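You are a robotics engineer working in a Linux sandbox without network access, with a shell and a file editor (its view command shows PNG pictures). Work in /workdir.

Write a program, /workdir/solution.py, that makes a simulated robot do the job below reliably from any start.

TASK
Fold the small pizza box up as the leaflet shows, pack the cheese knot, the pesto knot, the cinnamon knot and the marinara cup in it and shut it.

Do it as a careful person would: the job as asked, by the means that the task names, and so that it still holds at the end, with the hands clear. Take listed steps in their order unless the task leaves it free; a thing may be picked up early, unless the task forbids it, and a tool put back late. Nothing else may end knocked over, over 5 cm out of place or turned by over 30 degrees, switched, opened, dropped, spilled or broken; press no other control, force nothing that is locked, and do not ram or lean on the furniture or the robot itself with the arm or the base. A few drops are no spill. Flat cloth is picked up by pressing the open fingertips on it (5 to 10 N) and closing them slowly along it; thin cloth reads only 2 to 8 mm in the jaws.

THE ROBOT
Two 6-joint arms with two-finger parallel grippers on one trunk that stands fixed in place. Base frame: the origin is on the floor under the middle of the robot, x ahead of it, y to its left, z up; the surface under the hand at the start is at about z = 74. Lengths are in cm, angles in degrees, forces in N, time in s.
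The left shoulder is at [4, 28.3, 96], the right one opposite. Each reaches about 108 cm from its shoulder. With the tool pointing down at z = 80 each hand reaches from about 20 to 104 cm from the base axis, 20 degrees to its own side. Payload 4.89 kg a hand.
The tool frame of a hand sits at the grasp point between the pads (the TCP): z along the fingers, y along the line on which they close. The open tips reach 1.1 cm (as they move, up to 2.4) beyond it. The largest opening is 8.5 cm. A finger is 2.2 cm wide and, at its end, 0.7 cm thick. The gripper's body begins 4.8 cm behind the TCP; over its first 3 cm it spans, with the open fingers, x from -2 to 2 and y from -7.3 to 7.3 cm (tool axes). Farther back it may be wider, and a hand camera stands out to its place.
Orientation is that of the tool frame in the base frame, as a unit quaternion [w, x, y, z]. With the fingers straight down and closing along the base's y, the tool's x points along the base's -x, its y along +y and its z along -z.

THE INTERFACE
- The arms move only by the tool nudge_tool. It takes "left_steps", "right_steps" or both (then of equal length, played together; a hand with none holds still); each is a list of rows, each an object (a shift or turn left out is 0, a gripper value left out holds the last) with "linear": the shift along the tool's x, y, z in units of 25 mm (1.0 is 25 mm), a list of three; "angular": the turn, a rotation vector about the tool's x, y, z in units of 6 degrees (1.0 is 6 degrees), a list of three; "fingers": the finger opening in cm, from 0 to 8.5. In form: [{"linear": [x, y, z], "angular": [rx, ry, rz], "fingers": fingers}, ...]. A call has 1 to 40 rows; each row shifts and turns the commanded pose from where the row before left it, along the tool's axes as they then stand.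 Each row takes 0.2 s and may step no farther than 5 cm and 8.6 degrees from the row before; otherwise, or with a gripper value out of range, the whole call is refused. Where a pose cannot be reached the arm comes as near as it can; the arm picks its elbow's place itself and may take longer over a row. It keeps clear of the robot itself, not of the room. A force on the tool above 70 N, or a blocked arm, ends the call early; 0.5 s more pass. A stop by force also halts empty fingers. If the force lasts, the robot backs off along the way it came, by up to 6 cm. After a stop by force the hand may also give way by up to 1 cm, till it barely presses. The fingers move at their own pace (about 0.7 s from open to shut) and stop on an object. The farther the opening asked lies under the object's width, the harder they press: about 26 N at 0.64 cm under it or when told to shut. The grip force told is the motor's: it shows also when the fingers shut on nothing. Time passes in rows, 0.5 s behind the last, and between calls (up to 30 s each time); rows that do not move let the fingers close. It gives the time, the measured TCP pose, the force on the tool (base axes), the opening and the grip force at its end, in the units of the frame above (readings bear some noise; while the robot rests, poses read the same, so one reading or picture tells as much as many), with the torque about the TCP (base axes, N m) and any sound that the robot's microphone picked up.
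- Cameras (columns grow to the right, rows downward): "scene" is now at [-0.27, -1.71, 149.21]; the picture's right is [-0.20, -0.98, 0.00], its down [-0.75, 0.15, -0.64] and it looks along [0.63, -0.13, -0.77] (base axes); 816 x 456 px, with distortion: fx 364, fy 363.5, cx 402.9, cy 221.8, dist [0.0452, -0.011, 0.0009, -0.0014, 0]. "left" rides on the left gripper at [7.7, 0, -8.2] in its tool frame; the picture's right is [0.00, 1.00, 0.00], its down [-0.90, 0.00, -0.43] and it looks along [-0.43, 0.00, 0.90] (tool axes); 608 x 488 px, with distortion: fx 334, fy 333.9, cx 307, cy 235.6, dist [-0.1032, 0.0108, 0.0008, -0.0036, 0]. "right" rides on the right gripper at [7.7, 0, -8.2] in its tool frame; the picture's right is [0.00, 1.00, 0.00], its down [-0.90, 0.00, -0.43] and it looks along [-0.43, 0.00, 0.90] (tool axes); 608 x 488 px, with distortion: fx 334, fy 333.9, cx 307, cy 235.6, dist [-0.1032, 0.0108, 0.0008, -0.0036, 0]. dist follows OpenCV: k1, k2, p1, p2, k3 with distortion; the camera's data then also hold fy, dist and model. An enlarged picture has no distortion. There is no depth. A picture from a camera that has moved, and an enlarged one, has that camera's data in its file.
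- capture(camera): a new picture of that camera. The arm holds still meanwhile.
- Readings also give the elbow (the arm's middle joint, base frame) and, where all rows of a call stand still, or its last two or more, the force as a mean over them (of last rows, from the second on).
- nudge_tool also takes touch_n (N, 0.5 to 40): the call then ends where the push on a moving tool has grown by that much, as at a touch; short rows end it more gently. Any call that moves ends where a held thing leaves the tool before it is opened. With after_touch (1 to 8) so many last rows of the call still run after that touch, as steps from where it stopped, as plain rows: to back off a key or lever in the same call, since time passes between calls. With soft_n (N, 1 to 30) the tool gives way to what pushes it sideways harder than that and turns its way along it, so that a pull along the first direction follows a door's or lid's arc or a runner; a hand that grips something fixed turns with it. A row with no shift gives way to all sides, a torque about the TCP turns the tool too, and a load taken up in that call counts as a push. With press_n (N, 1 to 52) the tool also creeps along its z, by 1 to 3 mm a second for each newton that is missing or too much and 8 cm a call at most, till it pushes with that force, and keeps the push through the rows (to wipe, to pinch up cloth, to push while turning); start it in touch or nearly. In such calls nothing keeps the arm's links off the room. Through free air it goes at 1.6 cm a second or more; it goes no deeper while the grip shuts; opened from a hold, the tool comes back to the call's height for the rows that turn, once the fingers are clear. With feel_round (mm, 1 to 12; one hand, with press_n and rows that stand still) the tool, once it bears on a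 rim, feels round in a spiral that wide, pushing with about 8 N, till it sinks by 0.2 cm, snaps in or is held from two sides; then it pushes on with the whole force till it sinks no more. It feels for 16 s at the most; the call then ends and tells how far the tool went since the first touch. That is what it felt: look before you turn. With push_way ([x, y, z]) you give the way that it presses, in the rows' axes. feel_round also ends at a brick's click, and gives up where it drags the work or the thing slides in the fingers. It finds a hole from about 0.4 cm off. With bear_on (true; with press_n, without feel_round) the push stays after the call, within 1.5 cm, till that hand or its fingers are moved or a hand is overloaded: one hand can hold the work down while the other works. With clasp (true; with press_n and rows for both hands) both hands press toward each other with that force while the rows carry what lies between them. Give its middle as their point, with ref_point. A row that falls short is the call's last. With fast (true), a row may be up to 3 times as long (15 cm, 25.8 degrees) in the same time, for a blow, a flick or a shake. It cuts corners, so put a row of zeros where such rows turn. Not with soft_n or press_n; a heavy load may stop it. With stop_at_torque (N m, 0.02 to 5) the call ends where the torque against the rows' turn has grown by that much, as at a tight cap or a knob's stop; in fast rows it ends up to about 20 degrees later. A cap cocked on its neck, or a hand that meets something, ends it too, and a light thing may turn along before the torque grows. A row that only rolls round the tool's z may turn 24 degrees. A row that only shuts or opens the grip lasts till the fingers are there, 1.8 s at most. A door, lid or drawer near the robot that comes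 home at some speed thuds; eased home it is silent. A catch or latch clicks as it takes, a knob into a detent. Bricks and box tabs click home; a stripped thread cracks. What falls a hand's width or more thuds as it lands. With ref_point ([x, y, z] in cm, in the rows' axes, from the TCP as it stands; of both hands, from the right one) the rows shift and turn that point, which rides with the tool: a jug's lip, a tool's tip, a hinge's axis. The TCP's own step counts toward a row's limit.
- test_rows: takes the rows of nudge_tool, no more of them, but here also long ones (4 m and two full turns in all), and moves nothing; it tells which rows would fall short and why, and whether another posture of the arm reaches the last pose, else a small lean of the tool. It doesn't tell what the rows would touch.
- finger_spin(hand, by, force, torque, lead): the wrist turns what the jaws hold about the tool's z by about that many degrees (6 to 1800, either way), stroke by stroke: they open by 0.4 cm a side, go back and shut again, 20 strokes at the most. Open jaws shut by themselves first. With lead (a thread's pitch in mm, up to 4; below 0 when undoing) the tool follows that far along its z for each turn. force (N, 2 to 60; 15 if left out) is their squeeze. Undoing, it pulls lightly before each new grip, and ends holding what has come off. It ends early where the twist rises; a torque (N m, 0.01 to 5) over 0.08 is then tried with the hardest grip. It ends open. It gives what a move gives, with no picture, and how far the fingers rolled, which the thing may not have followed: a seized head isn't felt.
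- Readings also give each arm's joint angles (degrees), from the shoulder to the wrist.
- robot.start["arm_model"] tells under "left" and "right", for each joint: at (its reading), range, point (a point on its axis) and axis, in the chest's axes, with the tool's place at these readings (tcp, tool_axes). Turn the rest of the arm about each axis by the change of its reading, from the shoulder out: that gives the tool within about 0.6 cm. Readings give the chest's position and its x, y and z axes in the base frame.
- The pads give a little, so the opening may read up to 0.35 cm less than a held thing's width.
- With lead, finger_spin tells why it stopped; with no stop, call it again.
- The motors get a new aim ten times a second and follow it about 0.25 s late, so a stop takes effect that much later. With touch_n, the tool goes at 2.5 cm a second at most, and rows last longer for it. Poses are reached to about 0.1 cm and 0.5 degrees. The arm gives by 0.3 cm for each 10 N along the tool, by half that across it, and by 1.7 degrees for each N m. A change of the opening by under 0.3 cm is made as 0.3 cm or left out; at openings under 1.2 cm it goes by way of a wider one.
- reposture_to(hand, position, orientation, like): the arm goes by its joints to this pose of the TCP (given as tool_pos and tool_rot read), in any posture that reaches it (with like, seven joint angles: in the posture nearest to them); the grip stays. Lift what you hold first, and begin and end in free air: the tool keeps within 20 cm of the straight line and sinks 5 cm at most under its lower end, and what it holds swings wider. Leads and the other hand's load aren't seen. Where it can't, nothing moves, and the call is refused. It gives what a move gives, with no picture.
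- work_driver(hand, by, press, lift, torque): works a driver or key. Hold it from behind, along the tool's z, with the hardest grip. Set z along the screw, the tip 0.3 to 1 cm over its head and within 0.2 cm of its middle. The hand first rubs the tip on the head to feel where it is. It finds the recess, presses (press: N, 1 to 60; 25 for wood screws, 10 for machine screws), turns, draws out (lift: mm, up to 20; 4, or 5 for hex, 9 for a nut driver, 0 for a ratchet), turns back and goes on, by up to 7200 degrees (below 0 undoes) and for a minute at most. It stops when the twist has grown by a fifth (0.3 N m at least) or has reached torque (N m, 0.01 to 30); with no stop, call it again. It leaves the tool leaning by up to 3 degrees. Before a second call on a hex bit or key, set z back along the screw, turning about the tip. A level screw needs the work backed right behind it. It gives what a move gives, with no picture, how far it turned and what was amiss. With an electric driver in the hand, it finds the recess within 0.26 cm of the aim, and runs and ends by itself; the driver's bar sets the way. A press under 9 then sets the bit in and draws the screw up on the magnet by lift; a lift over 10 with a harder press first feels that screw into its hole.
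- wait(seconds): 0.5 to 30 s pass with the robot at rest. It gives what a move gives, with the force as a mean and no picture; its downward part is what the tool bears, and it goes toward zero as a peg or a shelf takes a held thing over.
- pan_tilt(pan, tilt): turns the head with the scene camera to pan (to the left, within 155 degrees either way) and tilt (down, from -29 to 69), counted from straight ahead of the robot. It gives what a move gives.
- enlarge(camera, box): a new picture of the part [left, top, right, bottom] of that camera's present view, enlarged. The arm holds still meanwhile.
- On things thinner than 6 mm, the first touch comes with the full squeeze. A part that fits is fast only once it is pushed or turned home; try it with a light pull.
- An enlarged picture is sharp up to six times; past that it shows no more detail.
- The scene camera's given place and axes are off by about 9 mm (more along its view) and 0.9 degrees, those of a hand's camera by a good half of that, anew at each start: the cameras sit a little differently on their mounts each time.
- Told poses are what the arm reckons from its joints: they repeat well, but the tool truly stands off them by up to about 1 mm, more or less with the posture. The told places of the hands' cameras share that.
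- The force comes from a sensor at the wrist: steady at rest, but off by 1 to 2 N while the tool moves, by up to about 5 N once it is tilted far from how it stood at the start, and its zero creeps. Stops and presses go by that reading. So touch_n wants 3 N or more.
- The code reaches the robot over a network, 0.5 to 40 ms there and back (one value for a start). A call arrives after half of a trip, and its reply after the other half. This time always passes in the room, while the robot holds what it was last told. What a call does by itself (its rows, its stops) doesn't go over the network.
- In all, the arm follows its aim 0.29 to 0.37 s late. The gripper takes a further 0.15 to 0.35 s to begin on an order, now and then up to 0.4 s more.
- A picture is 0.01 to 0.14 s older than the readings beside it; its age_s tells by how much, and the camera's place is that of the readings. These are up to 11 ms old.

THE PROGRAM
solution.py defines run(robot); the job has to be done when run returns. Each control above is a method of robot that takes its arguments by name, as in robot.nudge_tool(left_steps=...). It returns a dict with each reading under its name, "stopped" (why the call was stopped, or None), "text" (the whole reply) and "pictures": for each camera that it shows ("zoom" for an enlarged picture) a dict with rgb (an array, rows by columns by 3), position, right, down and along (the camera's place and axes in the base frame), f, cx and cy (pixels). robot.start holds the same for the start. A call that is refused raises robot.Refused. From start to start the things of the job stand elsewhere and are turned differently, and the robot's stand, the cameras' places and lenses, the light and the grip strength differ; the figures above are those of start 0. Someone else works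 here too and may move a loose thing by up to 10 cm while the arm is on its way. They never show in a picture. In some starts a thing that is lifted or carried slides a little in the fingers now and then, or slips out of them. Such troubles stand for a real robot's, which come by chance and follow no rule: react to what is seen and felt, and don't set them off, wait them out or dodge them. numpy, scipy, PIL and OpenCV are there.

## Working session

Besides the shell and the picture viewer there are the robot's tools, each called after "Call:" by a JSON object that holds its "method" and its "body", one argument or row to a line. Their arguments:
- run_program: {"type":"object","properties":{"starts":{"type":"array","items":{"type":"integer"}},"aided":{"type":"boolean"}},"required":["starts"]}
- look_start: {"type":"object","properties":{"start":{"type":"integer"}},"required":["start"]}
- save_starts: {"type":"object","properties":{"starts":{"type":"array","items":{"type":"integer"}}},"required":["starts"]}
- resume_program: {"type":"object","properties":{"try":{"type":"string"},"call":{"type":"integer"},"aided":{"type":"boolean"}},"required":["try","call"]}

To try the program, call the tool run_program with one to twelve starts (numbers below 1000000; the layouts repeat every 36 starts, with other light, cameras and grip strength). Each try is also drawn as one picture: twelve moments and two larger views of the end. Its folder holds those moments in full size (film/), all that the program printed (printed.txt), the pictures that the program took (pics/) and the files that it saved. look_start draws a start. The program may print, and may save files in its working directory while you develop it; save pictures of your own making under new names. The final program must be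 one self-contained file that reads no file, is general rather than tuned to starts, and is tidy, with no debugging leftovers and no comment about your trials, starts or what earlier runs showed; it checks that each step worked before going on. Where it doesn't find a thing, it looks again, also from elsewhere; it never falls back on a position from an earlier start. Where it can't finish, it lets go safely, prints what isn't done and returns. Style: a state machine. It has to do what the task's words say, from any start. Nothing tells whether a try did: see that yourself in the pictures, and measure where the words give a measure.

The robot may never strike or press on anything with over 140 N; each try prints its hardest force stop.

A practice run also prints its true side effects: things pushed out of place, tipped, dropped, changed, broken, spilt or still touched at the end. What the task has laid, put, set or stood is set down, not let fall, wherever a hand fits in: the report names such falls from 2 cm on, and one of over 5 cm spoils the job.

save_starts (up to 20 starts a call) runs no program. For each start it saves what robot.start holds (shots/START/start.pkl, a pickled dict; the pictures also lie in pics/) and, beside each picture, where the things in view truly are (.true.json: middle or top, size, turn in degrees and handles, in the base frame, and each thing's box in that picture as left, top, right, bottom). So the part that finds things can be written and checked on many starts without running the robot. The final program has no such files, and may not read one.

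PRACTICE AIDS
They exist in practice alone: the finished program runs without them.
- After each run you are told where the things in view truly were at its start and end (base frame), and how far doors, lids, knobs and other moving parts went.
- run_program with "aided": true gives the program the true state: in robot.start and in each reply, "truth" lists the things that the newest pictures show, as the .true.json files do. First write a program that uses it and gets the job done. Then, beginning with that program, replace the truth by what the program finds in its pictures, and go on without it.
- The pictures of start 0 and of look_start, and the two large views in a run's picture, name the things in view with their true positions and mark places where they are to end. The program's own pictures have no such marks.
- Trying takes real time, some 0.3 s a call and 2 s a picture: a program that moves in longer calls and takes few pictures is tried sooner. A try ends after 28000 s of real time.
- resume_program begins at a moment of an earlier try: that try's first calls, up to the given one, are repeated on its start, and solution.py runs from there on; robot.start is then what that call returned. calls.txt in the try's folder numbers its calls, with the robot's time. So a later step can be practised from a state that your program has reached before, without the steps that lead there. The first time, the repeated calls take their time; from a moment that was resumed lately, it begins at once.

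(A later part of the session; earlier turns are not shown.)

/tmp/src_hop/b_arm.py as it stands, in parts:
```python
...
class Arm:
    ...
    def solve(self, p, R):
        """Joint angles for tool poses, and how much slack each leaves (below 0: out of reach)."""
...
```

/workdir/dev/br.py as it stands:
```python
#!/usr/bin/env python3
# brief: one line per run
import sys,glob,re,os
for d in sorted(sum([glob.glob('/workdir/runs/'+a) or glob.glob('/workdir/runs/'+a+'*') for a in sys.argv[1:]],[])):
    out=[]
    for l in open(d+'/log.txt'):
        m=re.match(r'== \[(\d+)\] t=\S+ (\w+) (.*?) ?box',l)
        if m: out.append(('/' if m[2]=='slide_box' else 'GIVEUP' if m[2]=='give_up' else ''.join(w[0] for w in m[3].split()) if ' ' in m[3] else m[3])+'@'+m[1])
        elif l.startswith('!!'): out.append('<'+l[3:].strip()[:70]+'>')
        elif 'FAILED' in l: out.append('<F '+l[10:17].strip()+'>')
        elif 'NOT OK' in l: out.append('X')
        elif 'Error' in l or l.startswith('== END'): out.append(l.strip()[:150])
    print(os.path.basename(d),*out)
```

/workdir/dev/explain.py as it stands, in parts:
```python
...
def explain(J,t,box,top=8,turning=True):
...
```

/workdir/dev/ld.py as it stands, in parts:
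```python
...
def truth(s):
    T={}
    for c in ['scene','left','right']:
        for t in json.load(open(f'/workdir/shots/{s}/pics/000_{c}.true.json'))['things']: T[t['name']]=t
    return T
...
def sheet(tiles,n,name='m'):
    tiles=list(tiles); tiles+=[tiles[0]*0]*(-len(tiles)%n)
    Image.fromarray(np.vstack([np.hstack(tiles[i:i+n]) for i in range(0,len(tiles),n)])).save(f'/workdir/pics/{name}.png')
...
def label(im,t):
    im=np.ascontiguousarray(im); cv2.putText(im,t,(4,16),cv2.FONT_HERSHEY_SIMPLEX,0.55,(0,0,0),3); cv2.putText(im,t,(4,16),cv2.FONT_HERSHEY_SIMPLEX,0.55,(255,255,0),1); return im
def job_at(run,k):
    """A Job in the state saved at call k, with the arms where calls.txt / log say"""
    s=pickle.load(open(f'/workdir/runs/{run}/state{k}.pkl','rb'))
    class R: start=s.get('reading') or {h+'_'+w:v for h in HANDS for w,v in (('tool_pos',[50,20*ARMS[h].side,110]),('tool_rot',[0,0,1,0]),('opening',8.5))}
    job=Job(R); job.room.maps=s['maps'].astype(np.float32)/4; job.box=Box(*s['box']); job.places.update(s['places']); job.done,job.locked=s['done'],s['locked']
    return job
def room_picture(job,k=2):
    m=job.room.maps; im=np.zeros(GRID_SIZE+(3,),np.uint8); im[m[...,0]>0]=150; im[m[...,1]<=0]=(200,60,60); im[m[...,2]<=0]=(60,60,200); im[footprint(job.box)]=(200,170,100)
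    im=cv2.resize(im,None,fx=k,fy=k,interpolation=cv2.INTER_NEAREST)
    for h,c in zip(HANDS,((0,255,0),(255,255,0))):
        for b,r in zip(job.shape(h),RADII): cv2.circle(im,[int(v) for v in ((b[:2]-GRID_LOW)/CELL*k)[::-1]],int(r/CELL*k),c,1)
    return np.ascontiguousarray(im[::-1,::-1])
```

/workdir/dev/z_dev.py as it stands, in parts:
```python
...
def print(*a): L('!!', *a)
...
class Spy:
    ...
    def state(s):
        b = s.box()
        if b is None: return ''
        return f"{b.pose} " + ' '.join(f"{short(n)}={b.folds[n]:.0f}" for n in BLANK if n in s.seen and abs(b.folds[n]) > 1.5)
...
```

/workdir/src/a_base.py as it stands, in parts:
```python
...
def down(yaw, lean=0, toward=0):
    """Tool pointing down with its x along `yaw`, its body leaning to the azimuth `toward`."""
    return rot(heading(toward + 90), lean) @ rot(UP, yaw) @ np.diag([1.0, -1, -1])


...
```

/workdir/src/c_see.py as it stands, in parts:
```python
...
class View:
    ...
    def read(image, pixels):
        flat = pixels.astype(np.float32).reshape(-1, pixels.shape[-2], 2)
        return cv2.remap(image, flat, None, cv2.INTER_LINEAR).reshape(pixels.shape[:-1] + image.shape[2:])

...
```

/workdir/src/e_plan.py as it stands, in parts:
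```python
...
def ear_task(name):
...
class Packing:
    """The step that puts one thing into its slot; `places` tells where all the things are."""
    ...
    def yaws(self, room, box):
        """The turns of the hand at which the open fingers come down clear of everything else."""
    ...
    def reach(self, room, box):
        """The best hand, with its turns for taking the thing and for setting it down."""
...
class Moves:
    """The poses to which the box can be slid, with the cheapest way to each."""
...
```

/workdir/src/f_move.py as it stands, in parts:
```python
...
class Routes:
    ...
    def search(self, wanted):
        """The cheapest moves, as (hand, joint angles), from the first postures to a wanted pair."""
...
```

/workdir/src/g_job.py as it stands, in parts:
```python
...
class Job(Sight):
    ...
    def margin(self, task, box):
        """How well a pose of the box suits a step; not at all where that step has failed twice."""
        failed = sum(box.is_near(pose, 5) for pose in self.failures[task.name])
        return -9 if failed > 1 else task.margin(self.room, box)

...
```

View /workdir/pics/m.png

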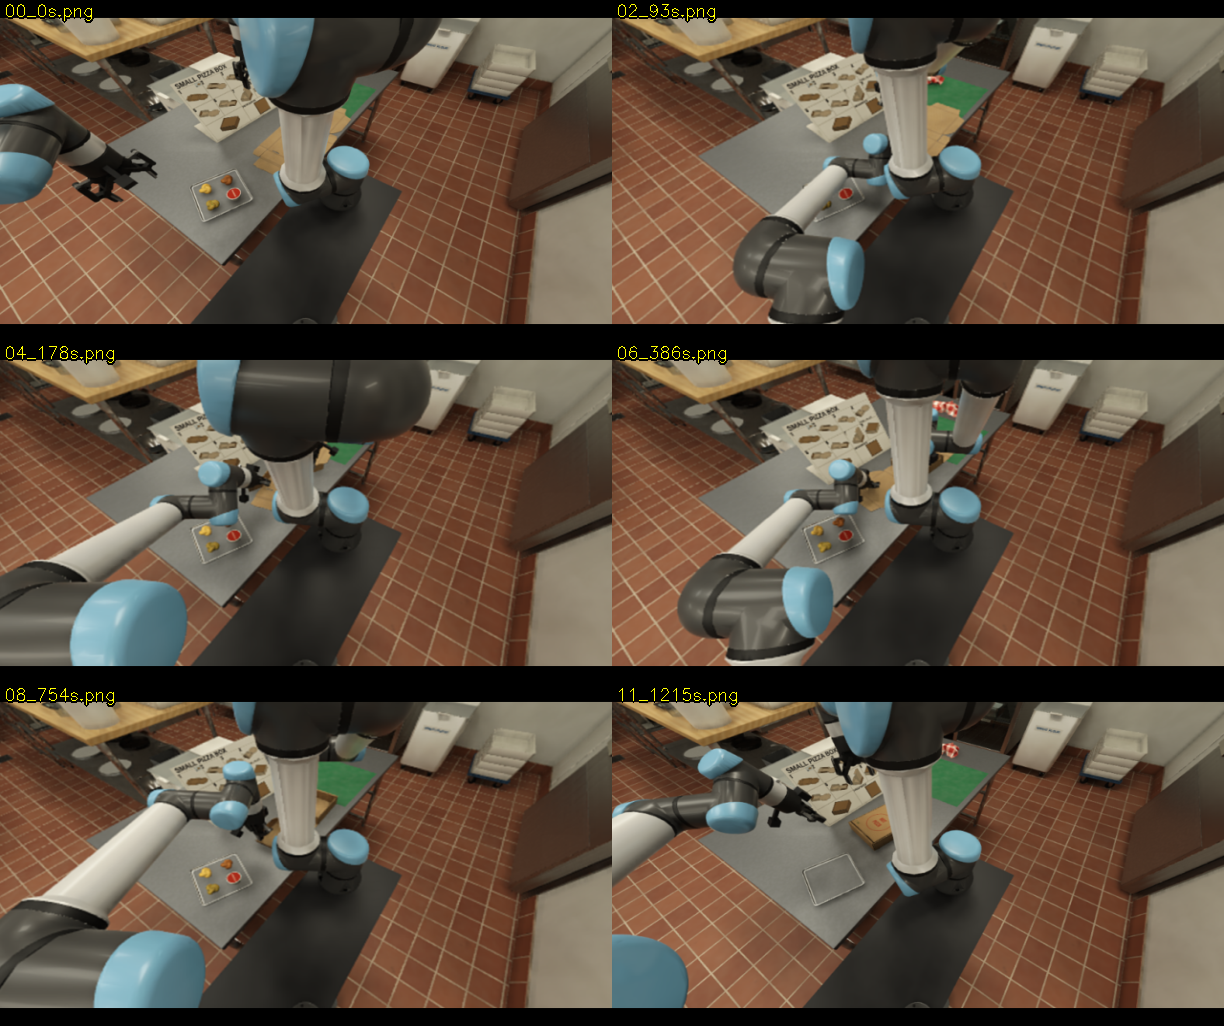

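View /workdir/pics/r.png

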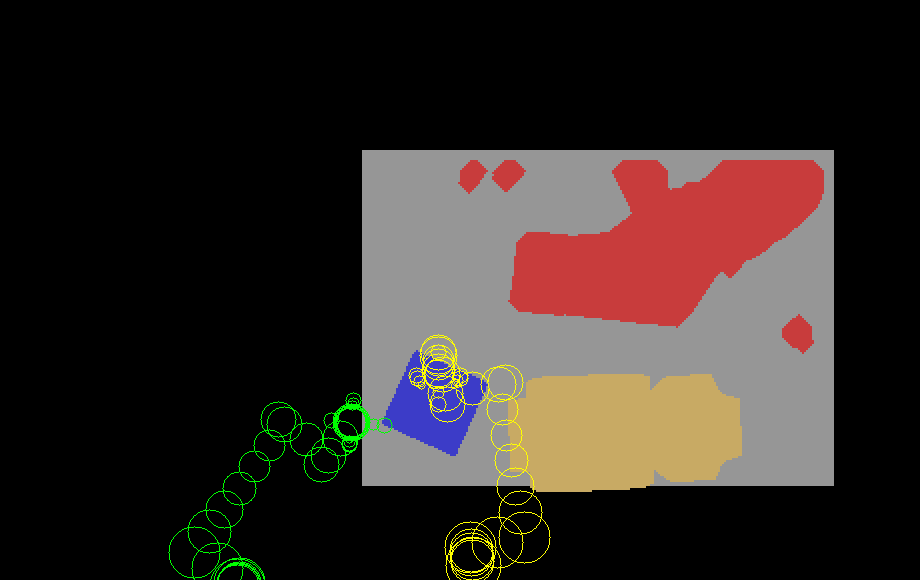

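```bash
cd /workdir; python3 - <<'EOF'
exec(open('/workdir/dev/ld.py').read())
names=defaultdict(list)
for s in range(36):
    T=truth(s)
    for n,t in T.items():
        if not n.startswith('small') and n not in THINGS: names[n].append((s,t.get('centre',t.get('top')),t.get('size'),t.get('yaw')))
for n,v in names.items(): print(n,len(v),v[:3])
tiles=[]
for s in (1,5,6,8,9,10,11,14,15,16,17,18):
    run=f'046_start{s}'; k=min(int(re.search(r'state(\d+)',f)[1]) for f in glob.glob(f'/workdir/runs/{run}/state*.pkl'))
    job=job_at(run,k); job.shape=lambda h:np.zeros((0,3)); im=room_picture(job,1)
    T=truth(s)
    for n,t in T.items():
        if 'napkin' in n or 'leaflet' in n:
            c=A(t['centre'][:2])+A([(a*t['size'][0]/2,b*t['size'][1]/2) for a,b in ((1,1),(1,-1),(-1,-1),(-1,1))])@rot(UP,t['yaw'])[:2,:2].T
            px=(A(GRID_SIZE)-1-(c-GRID_LOW)/CELL)[:,::-1]
            cv2.polylines(im,[px.astype(np.int32)],True,(255,255,0),1)
    tiles.append(label(im,str(s)))
sheet(tiles,3)
EOF
```

```text
order tray 31 [(0, [55.6, 8.5, 74.6], [19.0, 19.0, 1.2], -92.0), (1, [61.6, 10.0, 74.6], [19.0, 19.0, 1.2], 1.0), (2, [53.6, -15.1, 74.6], [19.0, 19.0, 1.2], -138.0)]
box leaflet 7 [(3, [76.3, -48.5, 87.3], [42.0, 19.3, 26.5], -96.0), (9, [74.6, -59.9, 87.3], [42.0, 19.3, 26.5], -96.0), (27, [95.4, 17.9, 87.3], [42.0, 19.3, 26.5], -38.0)]
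```

View /workdir/pics/m.png

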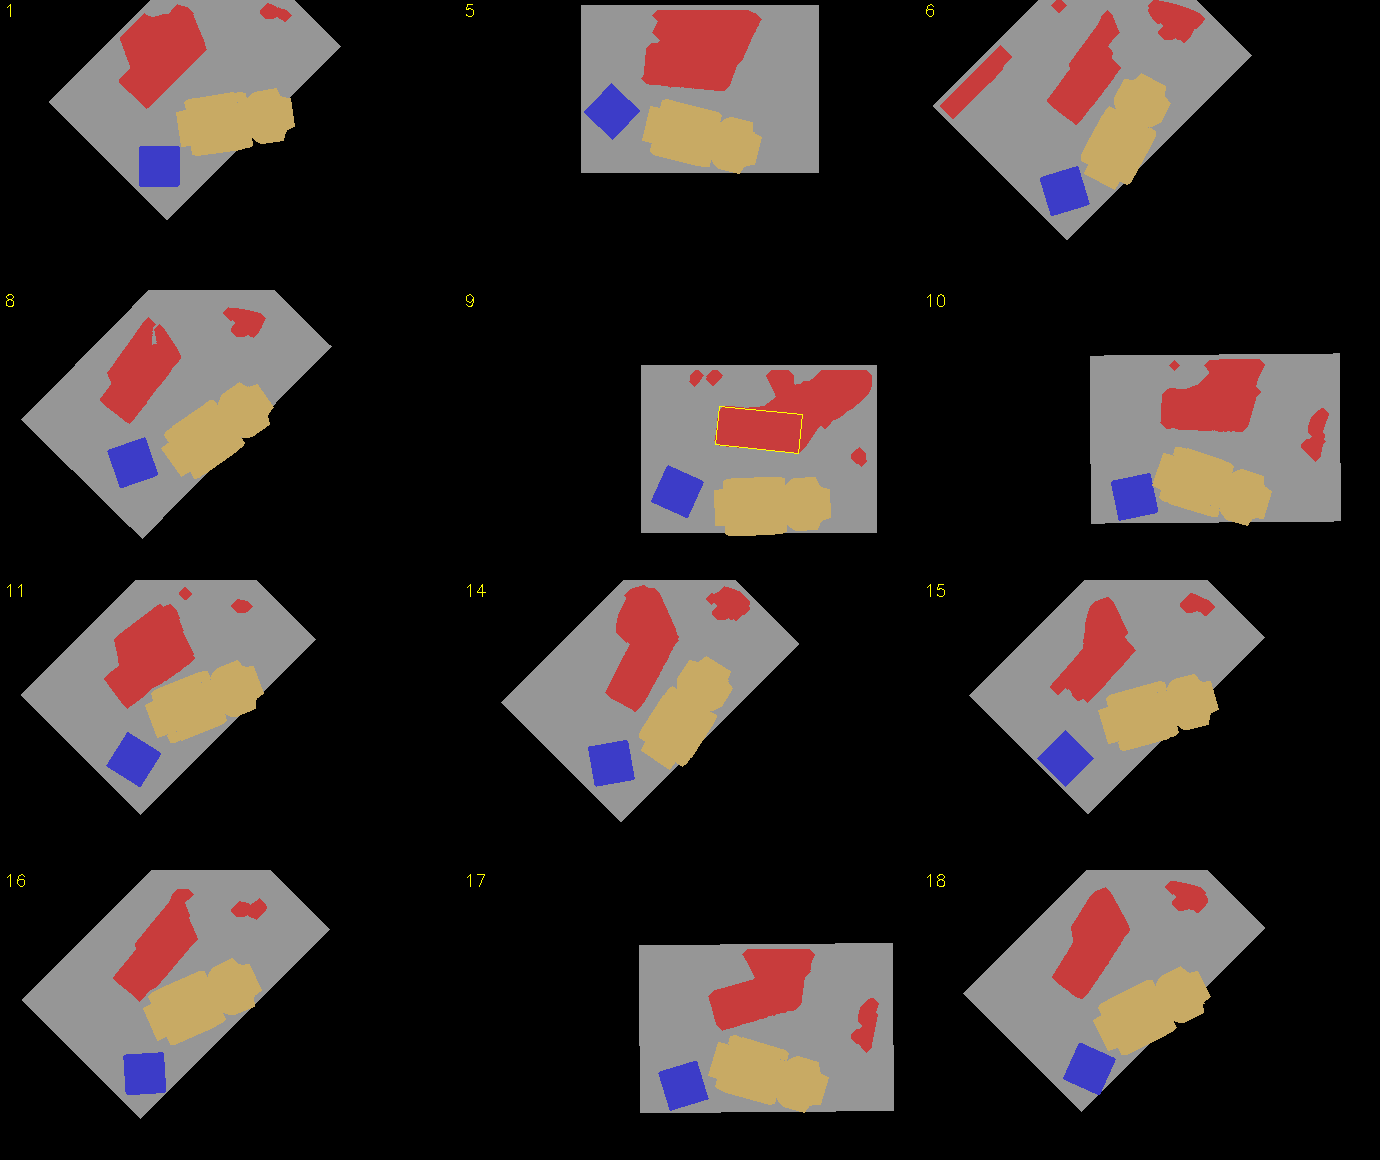

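```bash
cd /workdir; cat dev/explain.py; cat src/b_arm.py; python3 dev/br.py 046_start17 | cut -c1-300; grep "^==" runs/046_start17/log.txt | cut -c1-90 | head -8; cat dev/mock.py
```

```text
exec(open('/workdir/dev/ld.py').read())
def explain(J,t,box,top=8,turning=True):
    M=Moves(J.room,box,turning); nodes=np.flatnonzero(np.isfinite(M.costs)); rows=[]; room=J.room
    for n in nodes:
        b=box.at(M.poses[n])
        rl=min((room.lookup(b.world(t.support*(1,1,0)))[0]-t.support[:,2]).min(), room.lookup(b.world(t.outline))[1:].min()+.5)
        if rl<-1: continue
        for h in HANDS:
            w,W=t.work.rate(room,h,b)
            if w.max()<=0: continue
            ho,H=t.hold.rate(room,OTHER[h],b); ho=np.minimum(ho,room.lookup(b.world(t.hold.tips[:,0]))[0]-3)
            if ho.max()<=0: continue
            u=np.flatnonzero(ho>0); best=[]
            for i in np.flatnonzero(w>0):
                g=ball_gap(W[i][None],H[u][:,:1])-1; gh=ball_gap(W[i][None,[0,-1]],H[u][:,1:2]).min(1)-1
                m=np.minimum(np.minimum(g.min(1),ho[u]),gh); j=m.argmax()
                best.append((min(m[j],w[i],rl),'%s %s way%d room %.1f work %.1f hold %.1f hover %.1f gaps %s lean %.0f'%(M.poses[n].round(0),h,i,rl,w[i],ho[u][j],gh[j],g[j].round(0),np.degrees(np.arccos(-t.hold.R[u[j],0,2,2])))))
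            rows.append(max(best))
    rows.sort(key=lambda r:-r[0]); print(t.name,len(nodes),sum(r[0]>.7 for r in rows),sum(r[0]>1.5 for r in rows))
    for r in rows[:top]: print('  %.1f'%r[0],r[1])
if __name__=='__main__':
    J=job_at('044_start30',184); explain(J,crease_task(),J.box)


# ---------------------------------------------------------------------------------- the arms

TIP = 2.37
HAND_BALLS = A([
    [0, 0, 1.3, 1.1], [0, 0, -0.6, 1.3], [0, 1.2, -2.8, 1.7], [0, -1.2, -2.8, 1.7],
    [0, 3, -5.2, 2], [0, -3, -5.2, 2], [0, 4.3, -7.2, 2.1], [0, -4.3, -7.2, 2.1],
    [0, 0, -8.5, 3.8], [0, 0, -12, 4.3], [8.2, 0, -9.2, 2.2], [5.5, 0, -11, 1.5],
    [-5, 0, -11, 2.2], [0, 0, -16.5, 4.2], [0, 0, -20.5, 4.2], [0, 0, -24, 4.8], [0, 0, -27, 4.5]])
SPREAD = A([0.5, -0.5, 0.42, -0.42, 0.28, -0.28, 0.15, -0.15] + [0] * 9)
RADII = np.r_[HAND_BALLS[:, 3], 4.5, 4.5, 4.5, 4.3, 4.5, 4.5, 4.2, 4.2, 4.4, 4.8, 5.5, 6.5,
              6.5, 6.5, 5.5, 5.5, 5.5, 5.5, 7]


def tip_length(opening):
    """How far the fingertips reach beyond the TCP."""
    return float(np.interp(opening, [2, 3.5, 5, 6.5, 7.5, 8.5], [TIP, 2.28, 2.08, 1.72, 1.42, 1.05]))


def hand_balls(p, R, opening=0):
    centres = HAND_BALLS[:, :3] + np.outer(SPREAD * opening, Y)
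    return p[..., None, :] + centres @ np.swapaxes(R, -1, -2)


def ball_gap(a, b, some=slice(None)):
    """The gap between two arms, each given as its row of balls, of which `some` are looked at."""
    a, b = a[..., some, :], b[..., some, :]
    square = dot(a, a)[..., :, None] + dot(b, b)[..., None, :] - 2 * a @ np.swapaxes(b, -1, -2)
    return (np.sqrt(np.maximum(square, 0)) - RADII[some, None] - RADII[some]).min((-1, -2))


class Arm:
    """Closed-form kinematics of one arm with its elbow up, and its shape as a row of balls."""
    UPPER, FORE, OFFSET, LINK, TOOL = 42.5, 39.2, 13.4, 10.0, 24.2
    LIMITS = A([[-170, 170], [-95, 112], [2, 170], [-66, 273], [20, 160], [-175, 175]])

    def __init__(self, hand):
        self.side = 1 if hand == 'left' else -1
        self.base = A([6.0, 42 * self.side, 96])

    def plane(self, q1):
        c, s = np.cos(q1), np.sin(q1)
        return np.stack([c, -self.side * s, 0 * c], -1), np.stack([-s, -self.side * c, 0 * c], -1)

    def solve(self, p, R):
        """Joint angles for tool poses, and how much slack each leaves (below 0: out of reach)."""
        z = R[..., 2]
        wrist = p - self.TOOL * z - self.base
        radius = np.maximum(norm(wrist[..., :2]), self.OFFSET + 1e-3)
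        q1 = np.arctan2(-self.side * wrist[..., 1], wrist[..., 0]) - np.arcsin(self.OFFSET / radius)
        u, v = self.plane(q1)
        pitch = np.arctan2(dot(z, u), -z[..., 2])
        q5 = np.arccos(np.clip(dot(z, v), -1, 1))
        out = dot(wrist, u) - self.LINK * np.cos(pitch)
        up = wrist[..., 2] - self.LINK * np.sin(pitch)
        span = np.hypot(out, up)
        q3 = np.arccos(np.clip((span ** 2 - self.UPPER ** 2 - self.FORE ** 2)
                               / (2 * self.UPPER * self.FORE), -1, 1))
        q2 = np.arctan2(out, up) - np.arctan2(self.FORE * np.sin(q3),
                                              self.UPPER + self.FORE * np.cos(q3))
        w = u * np.cos(pitch)[..., None] + UP * np.sin(pitch)[..., None]
        q6 = np.arctan2(-self.side * dot(R[..., 1], w), -dot(R[..., 0], w))
        q = np.degrees(np.stack([q1, q2, q3, pitch + q2 + q3, q5, q6], -1))
        within = np.minimum(q - self.LIMITS[:, 0], self.LIMITS[:, 1] - q).min(-1)
        reach = np.min([self.UPPER + self.FORE - span, span - 14.8, radius - 22], 0)
        return q, np.where(reach < 0, reach, np.minimum(reach, within / 3))

    def chain(self, q):
        q1, q2, q3, q4, q5, q6 = np.moveaxis(np.radians(q)[..., None], -2, 0)
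        u, v = self.plane(q1[..., 0])
        elbow = self.base + self.UPPER * (u * np.sin(q2) + UP * np.cos(q2))
        fore = elbow + self.FORE * (u * np.sin(q2 + q3) + UP * np.cos(q2 + q3))
        pitch = q4 - q2 - q3
        w = u * np.cos(pitch) + UP * np.sin(pitch)
        z = (u * np.sin(pitch) - UP * np.cos(pitch)) * np.sin(q5) + v * np.cos(q5)
        x = -w * np.cos(q6) + np.cross(z, w) * np.sin(q6) * self.side
        wrist = fore + self.OFFSET * v + self.LINK * w
        links = [wrist - k * w for k in (5, 10, 13)] + [fore + k * v for k in (6.5, 0, -2)]
        links += [fore + (elbow - fore) * k / 6 for k in range(1, 7)] + [elbow + 7 * v]
        links += [elbow + 13.8 * v + (self.base - elbow) * k / 5 for k in range(6)]
        return wrist + self.TOOL * z, np.stack([x, np.cross(z, x), z], -1), np.stack(links, -2)

    def balls(self, q, opening=0):
        p, R, links = self.chain(q)
        return np.concatenate([hand_balls(p, R, opening), links], -2)


ARMS = {hand: Arm(hand) for hand in HANDS}
046_start17 ls@27 /@53 rs@63 rbe@88 lbe@107 /@126 <slide box: there is no place for the next step> /@128 <slide box: there is no place for the next step> /@130 <slide box: there is no place for the next step> /@132 <slide box: there is no place for the next step> /@134 <slide box: there is no place 
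== [27] t=62.7 fold_panel left side box [ 44.61 -56.43 163.7 ]
== [53] t=124.4 slide_box  box [ 44.62 -55.77 162.12]
== [63] t=151.4 fold_panel right side box [ 44.71 -58.75 202.22]
== [88] t=213.0 fold_ear right back ear box [ 45.03 -57.86 205.49]
== [107] t=261.0 fold_ear left back ear box [ 44.92 -57.79 205.71]
== [126] t=303.1 slide_box  box [ 44.64 -57.78 204.42]
== [128] t=305.7 slide_box  box [ 44.7  -57.86 204.4 ]
== [130] t=308.1 slide_box  box [ 44.69 -57.87 204.39]
exec(open('/workdir/dev/ld.py').read())
class Refused(Exception): pass
class Robot:
    Refused=Refused
    def __init__(s,st):
        s.p={h:A(st[h+'_tool_pos'],float) for h in HANDS}; s.R={h:down(180) for h in HANDS}; s.op={h:8.5 for h in HANDS}; s.t=0; s.n=0; s.F={h:np.zeros(3) for h in HANDS}; s.gf=0; s.mingap=9; s.start=s.reply()
    def reply(s,stop=None):
        r={'stopped':stop,'text':''}
        for h in HANDS: r.update({h+'_tool_pos':s.p[h],h+'_tool_rot':np.roll(Rotation.from_matrix(s.R[h]).as_quat(),1),h+'_opening':s.op[h],h+'_force':s.F[h],h+'_grasp_force':3})
        return r
    def nudge_tool(s,**k):
        s.n+=1; n=0
        for h in HANDS:
            rows=k.get(h+'_steps',[]); assert len(rows)<=40; n=max(n,len(rows)); p0=s.p[h]
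            for r in rows:
                d=A(r['linear'])*2.5; w=A(r['angular'])*6; assert norm(d)<=5 and norm(w)<=8.6,(d,w)
                s.p[h]=s.p[h]+s.R[h]@d; s.R[h]=s.R[h]@Rotation.from_rotvec(w,degrees=True).as_matrix(); s.op[h]=r.get('fingers',s.op[h]); assert 0<=s.op[h]<=8.5
                q,sl=ARMS[h].solve(s.p[h],s.R[h]); o=OTHER[h]
                g=ball_gap(ARMS[h].balls(q,s.op[h]),ARMS[o].balls(ARMS[o].solve(s.p[o],s.R[o])[0],s.op[o]))
                if sl<0 or g<0: print('   BAD',s.job.task and s.job.task.name,h,'slack %.1f gap %.1f'%(sl,g),s.job.tip(h),[f.name for f in __import__('traceback').extract_stack()][-7:-1])
            if rows and k.get('touch_n')==4: s.p[h]=s.p[h]+1.2*UP; s.t+=2; return s.reply('changed by')
            if rows and s.job.task and s.job.task.name in BLANK:
                nm=s.job.task.name; s.F[h]=s.job.box.axes@heading(BLANK[nm].out if nm in BLANK else -90)*(13 if nm=='front wall' else 26)*(s.job.tip(h)[2]<6 and norm(s.p[h]-p0)>.2 and not k.get("touch_n"))
            if rows and s.op[h]==0 and s.job.task and s.job.task.name=='inner wall' and s.job.tip(h)[2]==3: s.op[h]=1
        s.t+=.5+.2*n*(2.5 if 'touch_n' in k else 1)
        return s.reply()
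def inspect(self,names=(),focus=(0,7)):
    v=self.view_of(self.box.world([*focus,0]),38,self.box.pose[2]+A((0,180,30,210,-30,150,60,240,-60,120)))
    if not v: print('   no view')
    return v
def spot(self,view): return True
Sight.picture=lambda s,h:1; Sight.locate=lambda s,*h:None; Sight.inspect=inspect; Job.spot=spot
_c=Job.choose
def choose(self):
    t0=time.time(); n=_c(self)
    if n: self.log.append(f"{'SLIDE' if n.__name__=='slide_box' else ''.join(w[0] for w in self.task.name.split())}@{self.robot.t:.0f}")
    return n
Job.choose=choose
def judge(self,w): self.done.add(self.task.name); self.locked=(); self.box=self.box.folded(WALLED) if self.task.name=='inner wall' else self.box; return self.choose
Job.judge=judge
_t=Motion.travel
def travel(self,goals,**k):
    try: return _t(self,goals,**k)
    except Trouble:
        pickle.dump((goals,k,self.reading,self.box.pose,self.box.folds,self.room.maps),open('/tmp/fail.pkl','wb')); print('   no way',self.task and self.task.name,list(k)); raise
Motion.travel=travel
def rooms(pat):
    for d in sorted(glob.glob('/workdir/runs/%s*'%pat)):
        if os.path.exists(d+'/room.pkl'): yield d,pickle.load(open(d+'/room.pkl','rb'))[:3]
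        elif glob.glob(d+'/state*.pkl'):
            s=pickle.load(open(min(glob.glob(d+'/state*.pkl'),key=lambda p:int(p.split('state')[1][:-4])),'rb')); yield d,(s['maps'].astype(np.float32)/4,s['box'][0],s['places'])
def one(item):
    path,(maps,pose,things)=item; st=start(0)
    for h in HANDS: st[h+'_tool_pos'][2]=115
    R=Robot(st); J=R.job=Job(R); J.room.maps=maps; J.box=Box(pose); J.places.update(things); J.find_blank=J.choose; J.log=[]; t0=time.time()
    J.run(); print(path[14:],*J.log,'calls',R.n,'cpu %.0f'%(time.time()-t0),flush=True)
import multiprocessing as mp
with mp.Pool(int(os.environ.get('J',os.cpu_count()))) as P: P.map(one,[r for p in sys.argv[1:] for r in rooms(p)],1)
```

```bash
cd /workdir; cat > dev/t5.py <<'EOF'
exec(open('/workdir/dev/explain.py').read().split("if __name__")[0])
J=job_at('046_start17',126); print(J.box.pose,{k:round(v) for k,v in J.box.folds.items() if abs(v)>3})
M=Moves(J.room,J.box,True); P=M.poses[np.isfinite(M.costs)]; print(len(P),P.min(0),P.max(0),np.unique(P[:,2].round()))
for n in EARS[:2]: explain(J,ear_task(n),J.box,5)
J=job_at('046_start5',472); print(J.box.pose,J.places)
t=Packing(THINGS[3],SLOTS[3],J.places); print(t.yaws(J.room,J.box),t.reach(J.room,J.box),t.margin(J.room,J.box))
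for h in HANDS:
    for z in (13,9,3): print(h,z,ARMS[h].solve(A([[*J.places[THINGS[3]],TABLE+z]]*4),A([down(y) for y in (0,90,180,270)]))[1])
Image.fromarray(np.hstack([room_picture(job_at('046_start17',126),2)[150:,300:],room_picture(J,2)[:430,200:700]])).save('/workdir/pics/m.png')
EOF
OMP_NUM_THREADS=1 python3 dev/t5.py
```

```text
[ 44.64 -57.78 204.42] {'right side': 90, 'right front ear': -32, 'right back ear': 91, 'left side': 91, 'left front ear': -32, 'left back ear': 93}
450 [  32.64 -114.78  204.42] [ 56.64 -51.78 554.42] [204. 214. 224. 234. 244. 474. 484. 494. 504. 514. 524. 534. 544. 554.]
right front ear 450 0 0
  -5.1 [ 48. -55. 204.] right way3 room 3.0 work 0.2 hold 0.2 hover -2.8 gaps [ 5.  3. -2. -5. -4. -3.] lean 42
  -5.1 [ 48. -55. 544.] right way3 room 3.5 work 0.3 hold 0.6 hover -2.8 gaps [ 5.  3. -3. -5. -4. -3.] lean 42
  -5.1 [ 51. -52. 554.] right way3 room 2.5 work 2.1 hold 2.6 hover -2.8 gaps [ 5.  3. -2. -5. -4. -3.] lean 42
  -8.4 [ 48. -55. 524.] right way0 room 3.2 work 3.6 hold 0.1 hover -6.6 gaps [-7. -8. -4. -4. -6. -3.] lean 42
  -8.4 [ 45. -55. 514.] right way0 room 3.5 work 3.0 hold 0.0 hover -6.6 gaps [-7. -8. -3. -4. -6. -3.] lean 42
left front ear 450 0 0
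  0.0 [ 45. -55. 514.] right way1 room 3.5 work 0.8 hold 0.0 hover 0.6 gaps [8. 8. 4. 1. 1. 8.] lean 42
  -2.3 [ 45. -55. 524.] right way1 room 2.5 work 0.1 hold 1.1 hover -2.3 gaps [7. 7. 5. 2. 1. 8.] lean 42
  -5.1 [ 36. -58. 204.] right way1 room 3.2 work 3.7 hold 2.3 hover -2.8 gaps [ 5. -2. -3. -5. -4. -3.] lean 42
  -5.1 [ 36. -58. 534.] right way3 room 3.2 work 8.4 hold 1.7 hover -2.8 gaps [ 5. -2. -4. -5. -4. -3.] lean 42
  -5.1 [ 39. -58. 204.] right way3 room 4.0 work 6.8 hold 1.4 hover -2.8 gaps [ 4. -2. -4. -5. -4. -3.] lean 42
[ 72.48  -9.56 204.33] {'cheese knot': array([ 70.73, -14.31]), 'pesto knot': array([ 76.9 , -11.44]), 'cinnamon knot': array([67.95, -8.23]), 'marinara cup': array([94.92, 13.86])}
[-125.47 -102.97  -80.47  -57.97  -35.47  -12.97    9.53   32.03   54.53   77.03   99.53  122.03  144.53  167.03  189.53  212.03] Reach(margin=-9, hand=None, first=None, then=None) -9
left 13 [-1.99 -1.99 -1.99 -1.99]
left 9 [-1.36 -1.36 -1.36 -1.36]
left 3 [-0.76 -0.76 -0.76 -0.76]
right 13 [-13.67 -13.67 -13.67 -13.67]
right 9 [-13.12 -13.12 -13.12 -13.12]
right 3 [-12.6 -12.6 -12.6 -12.6]
```

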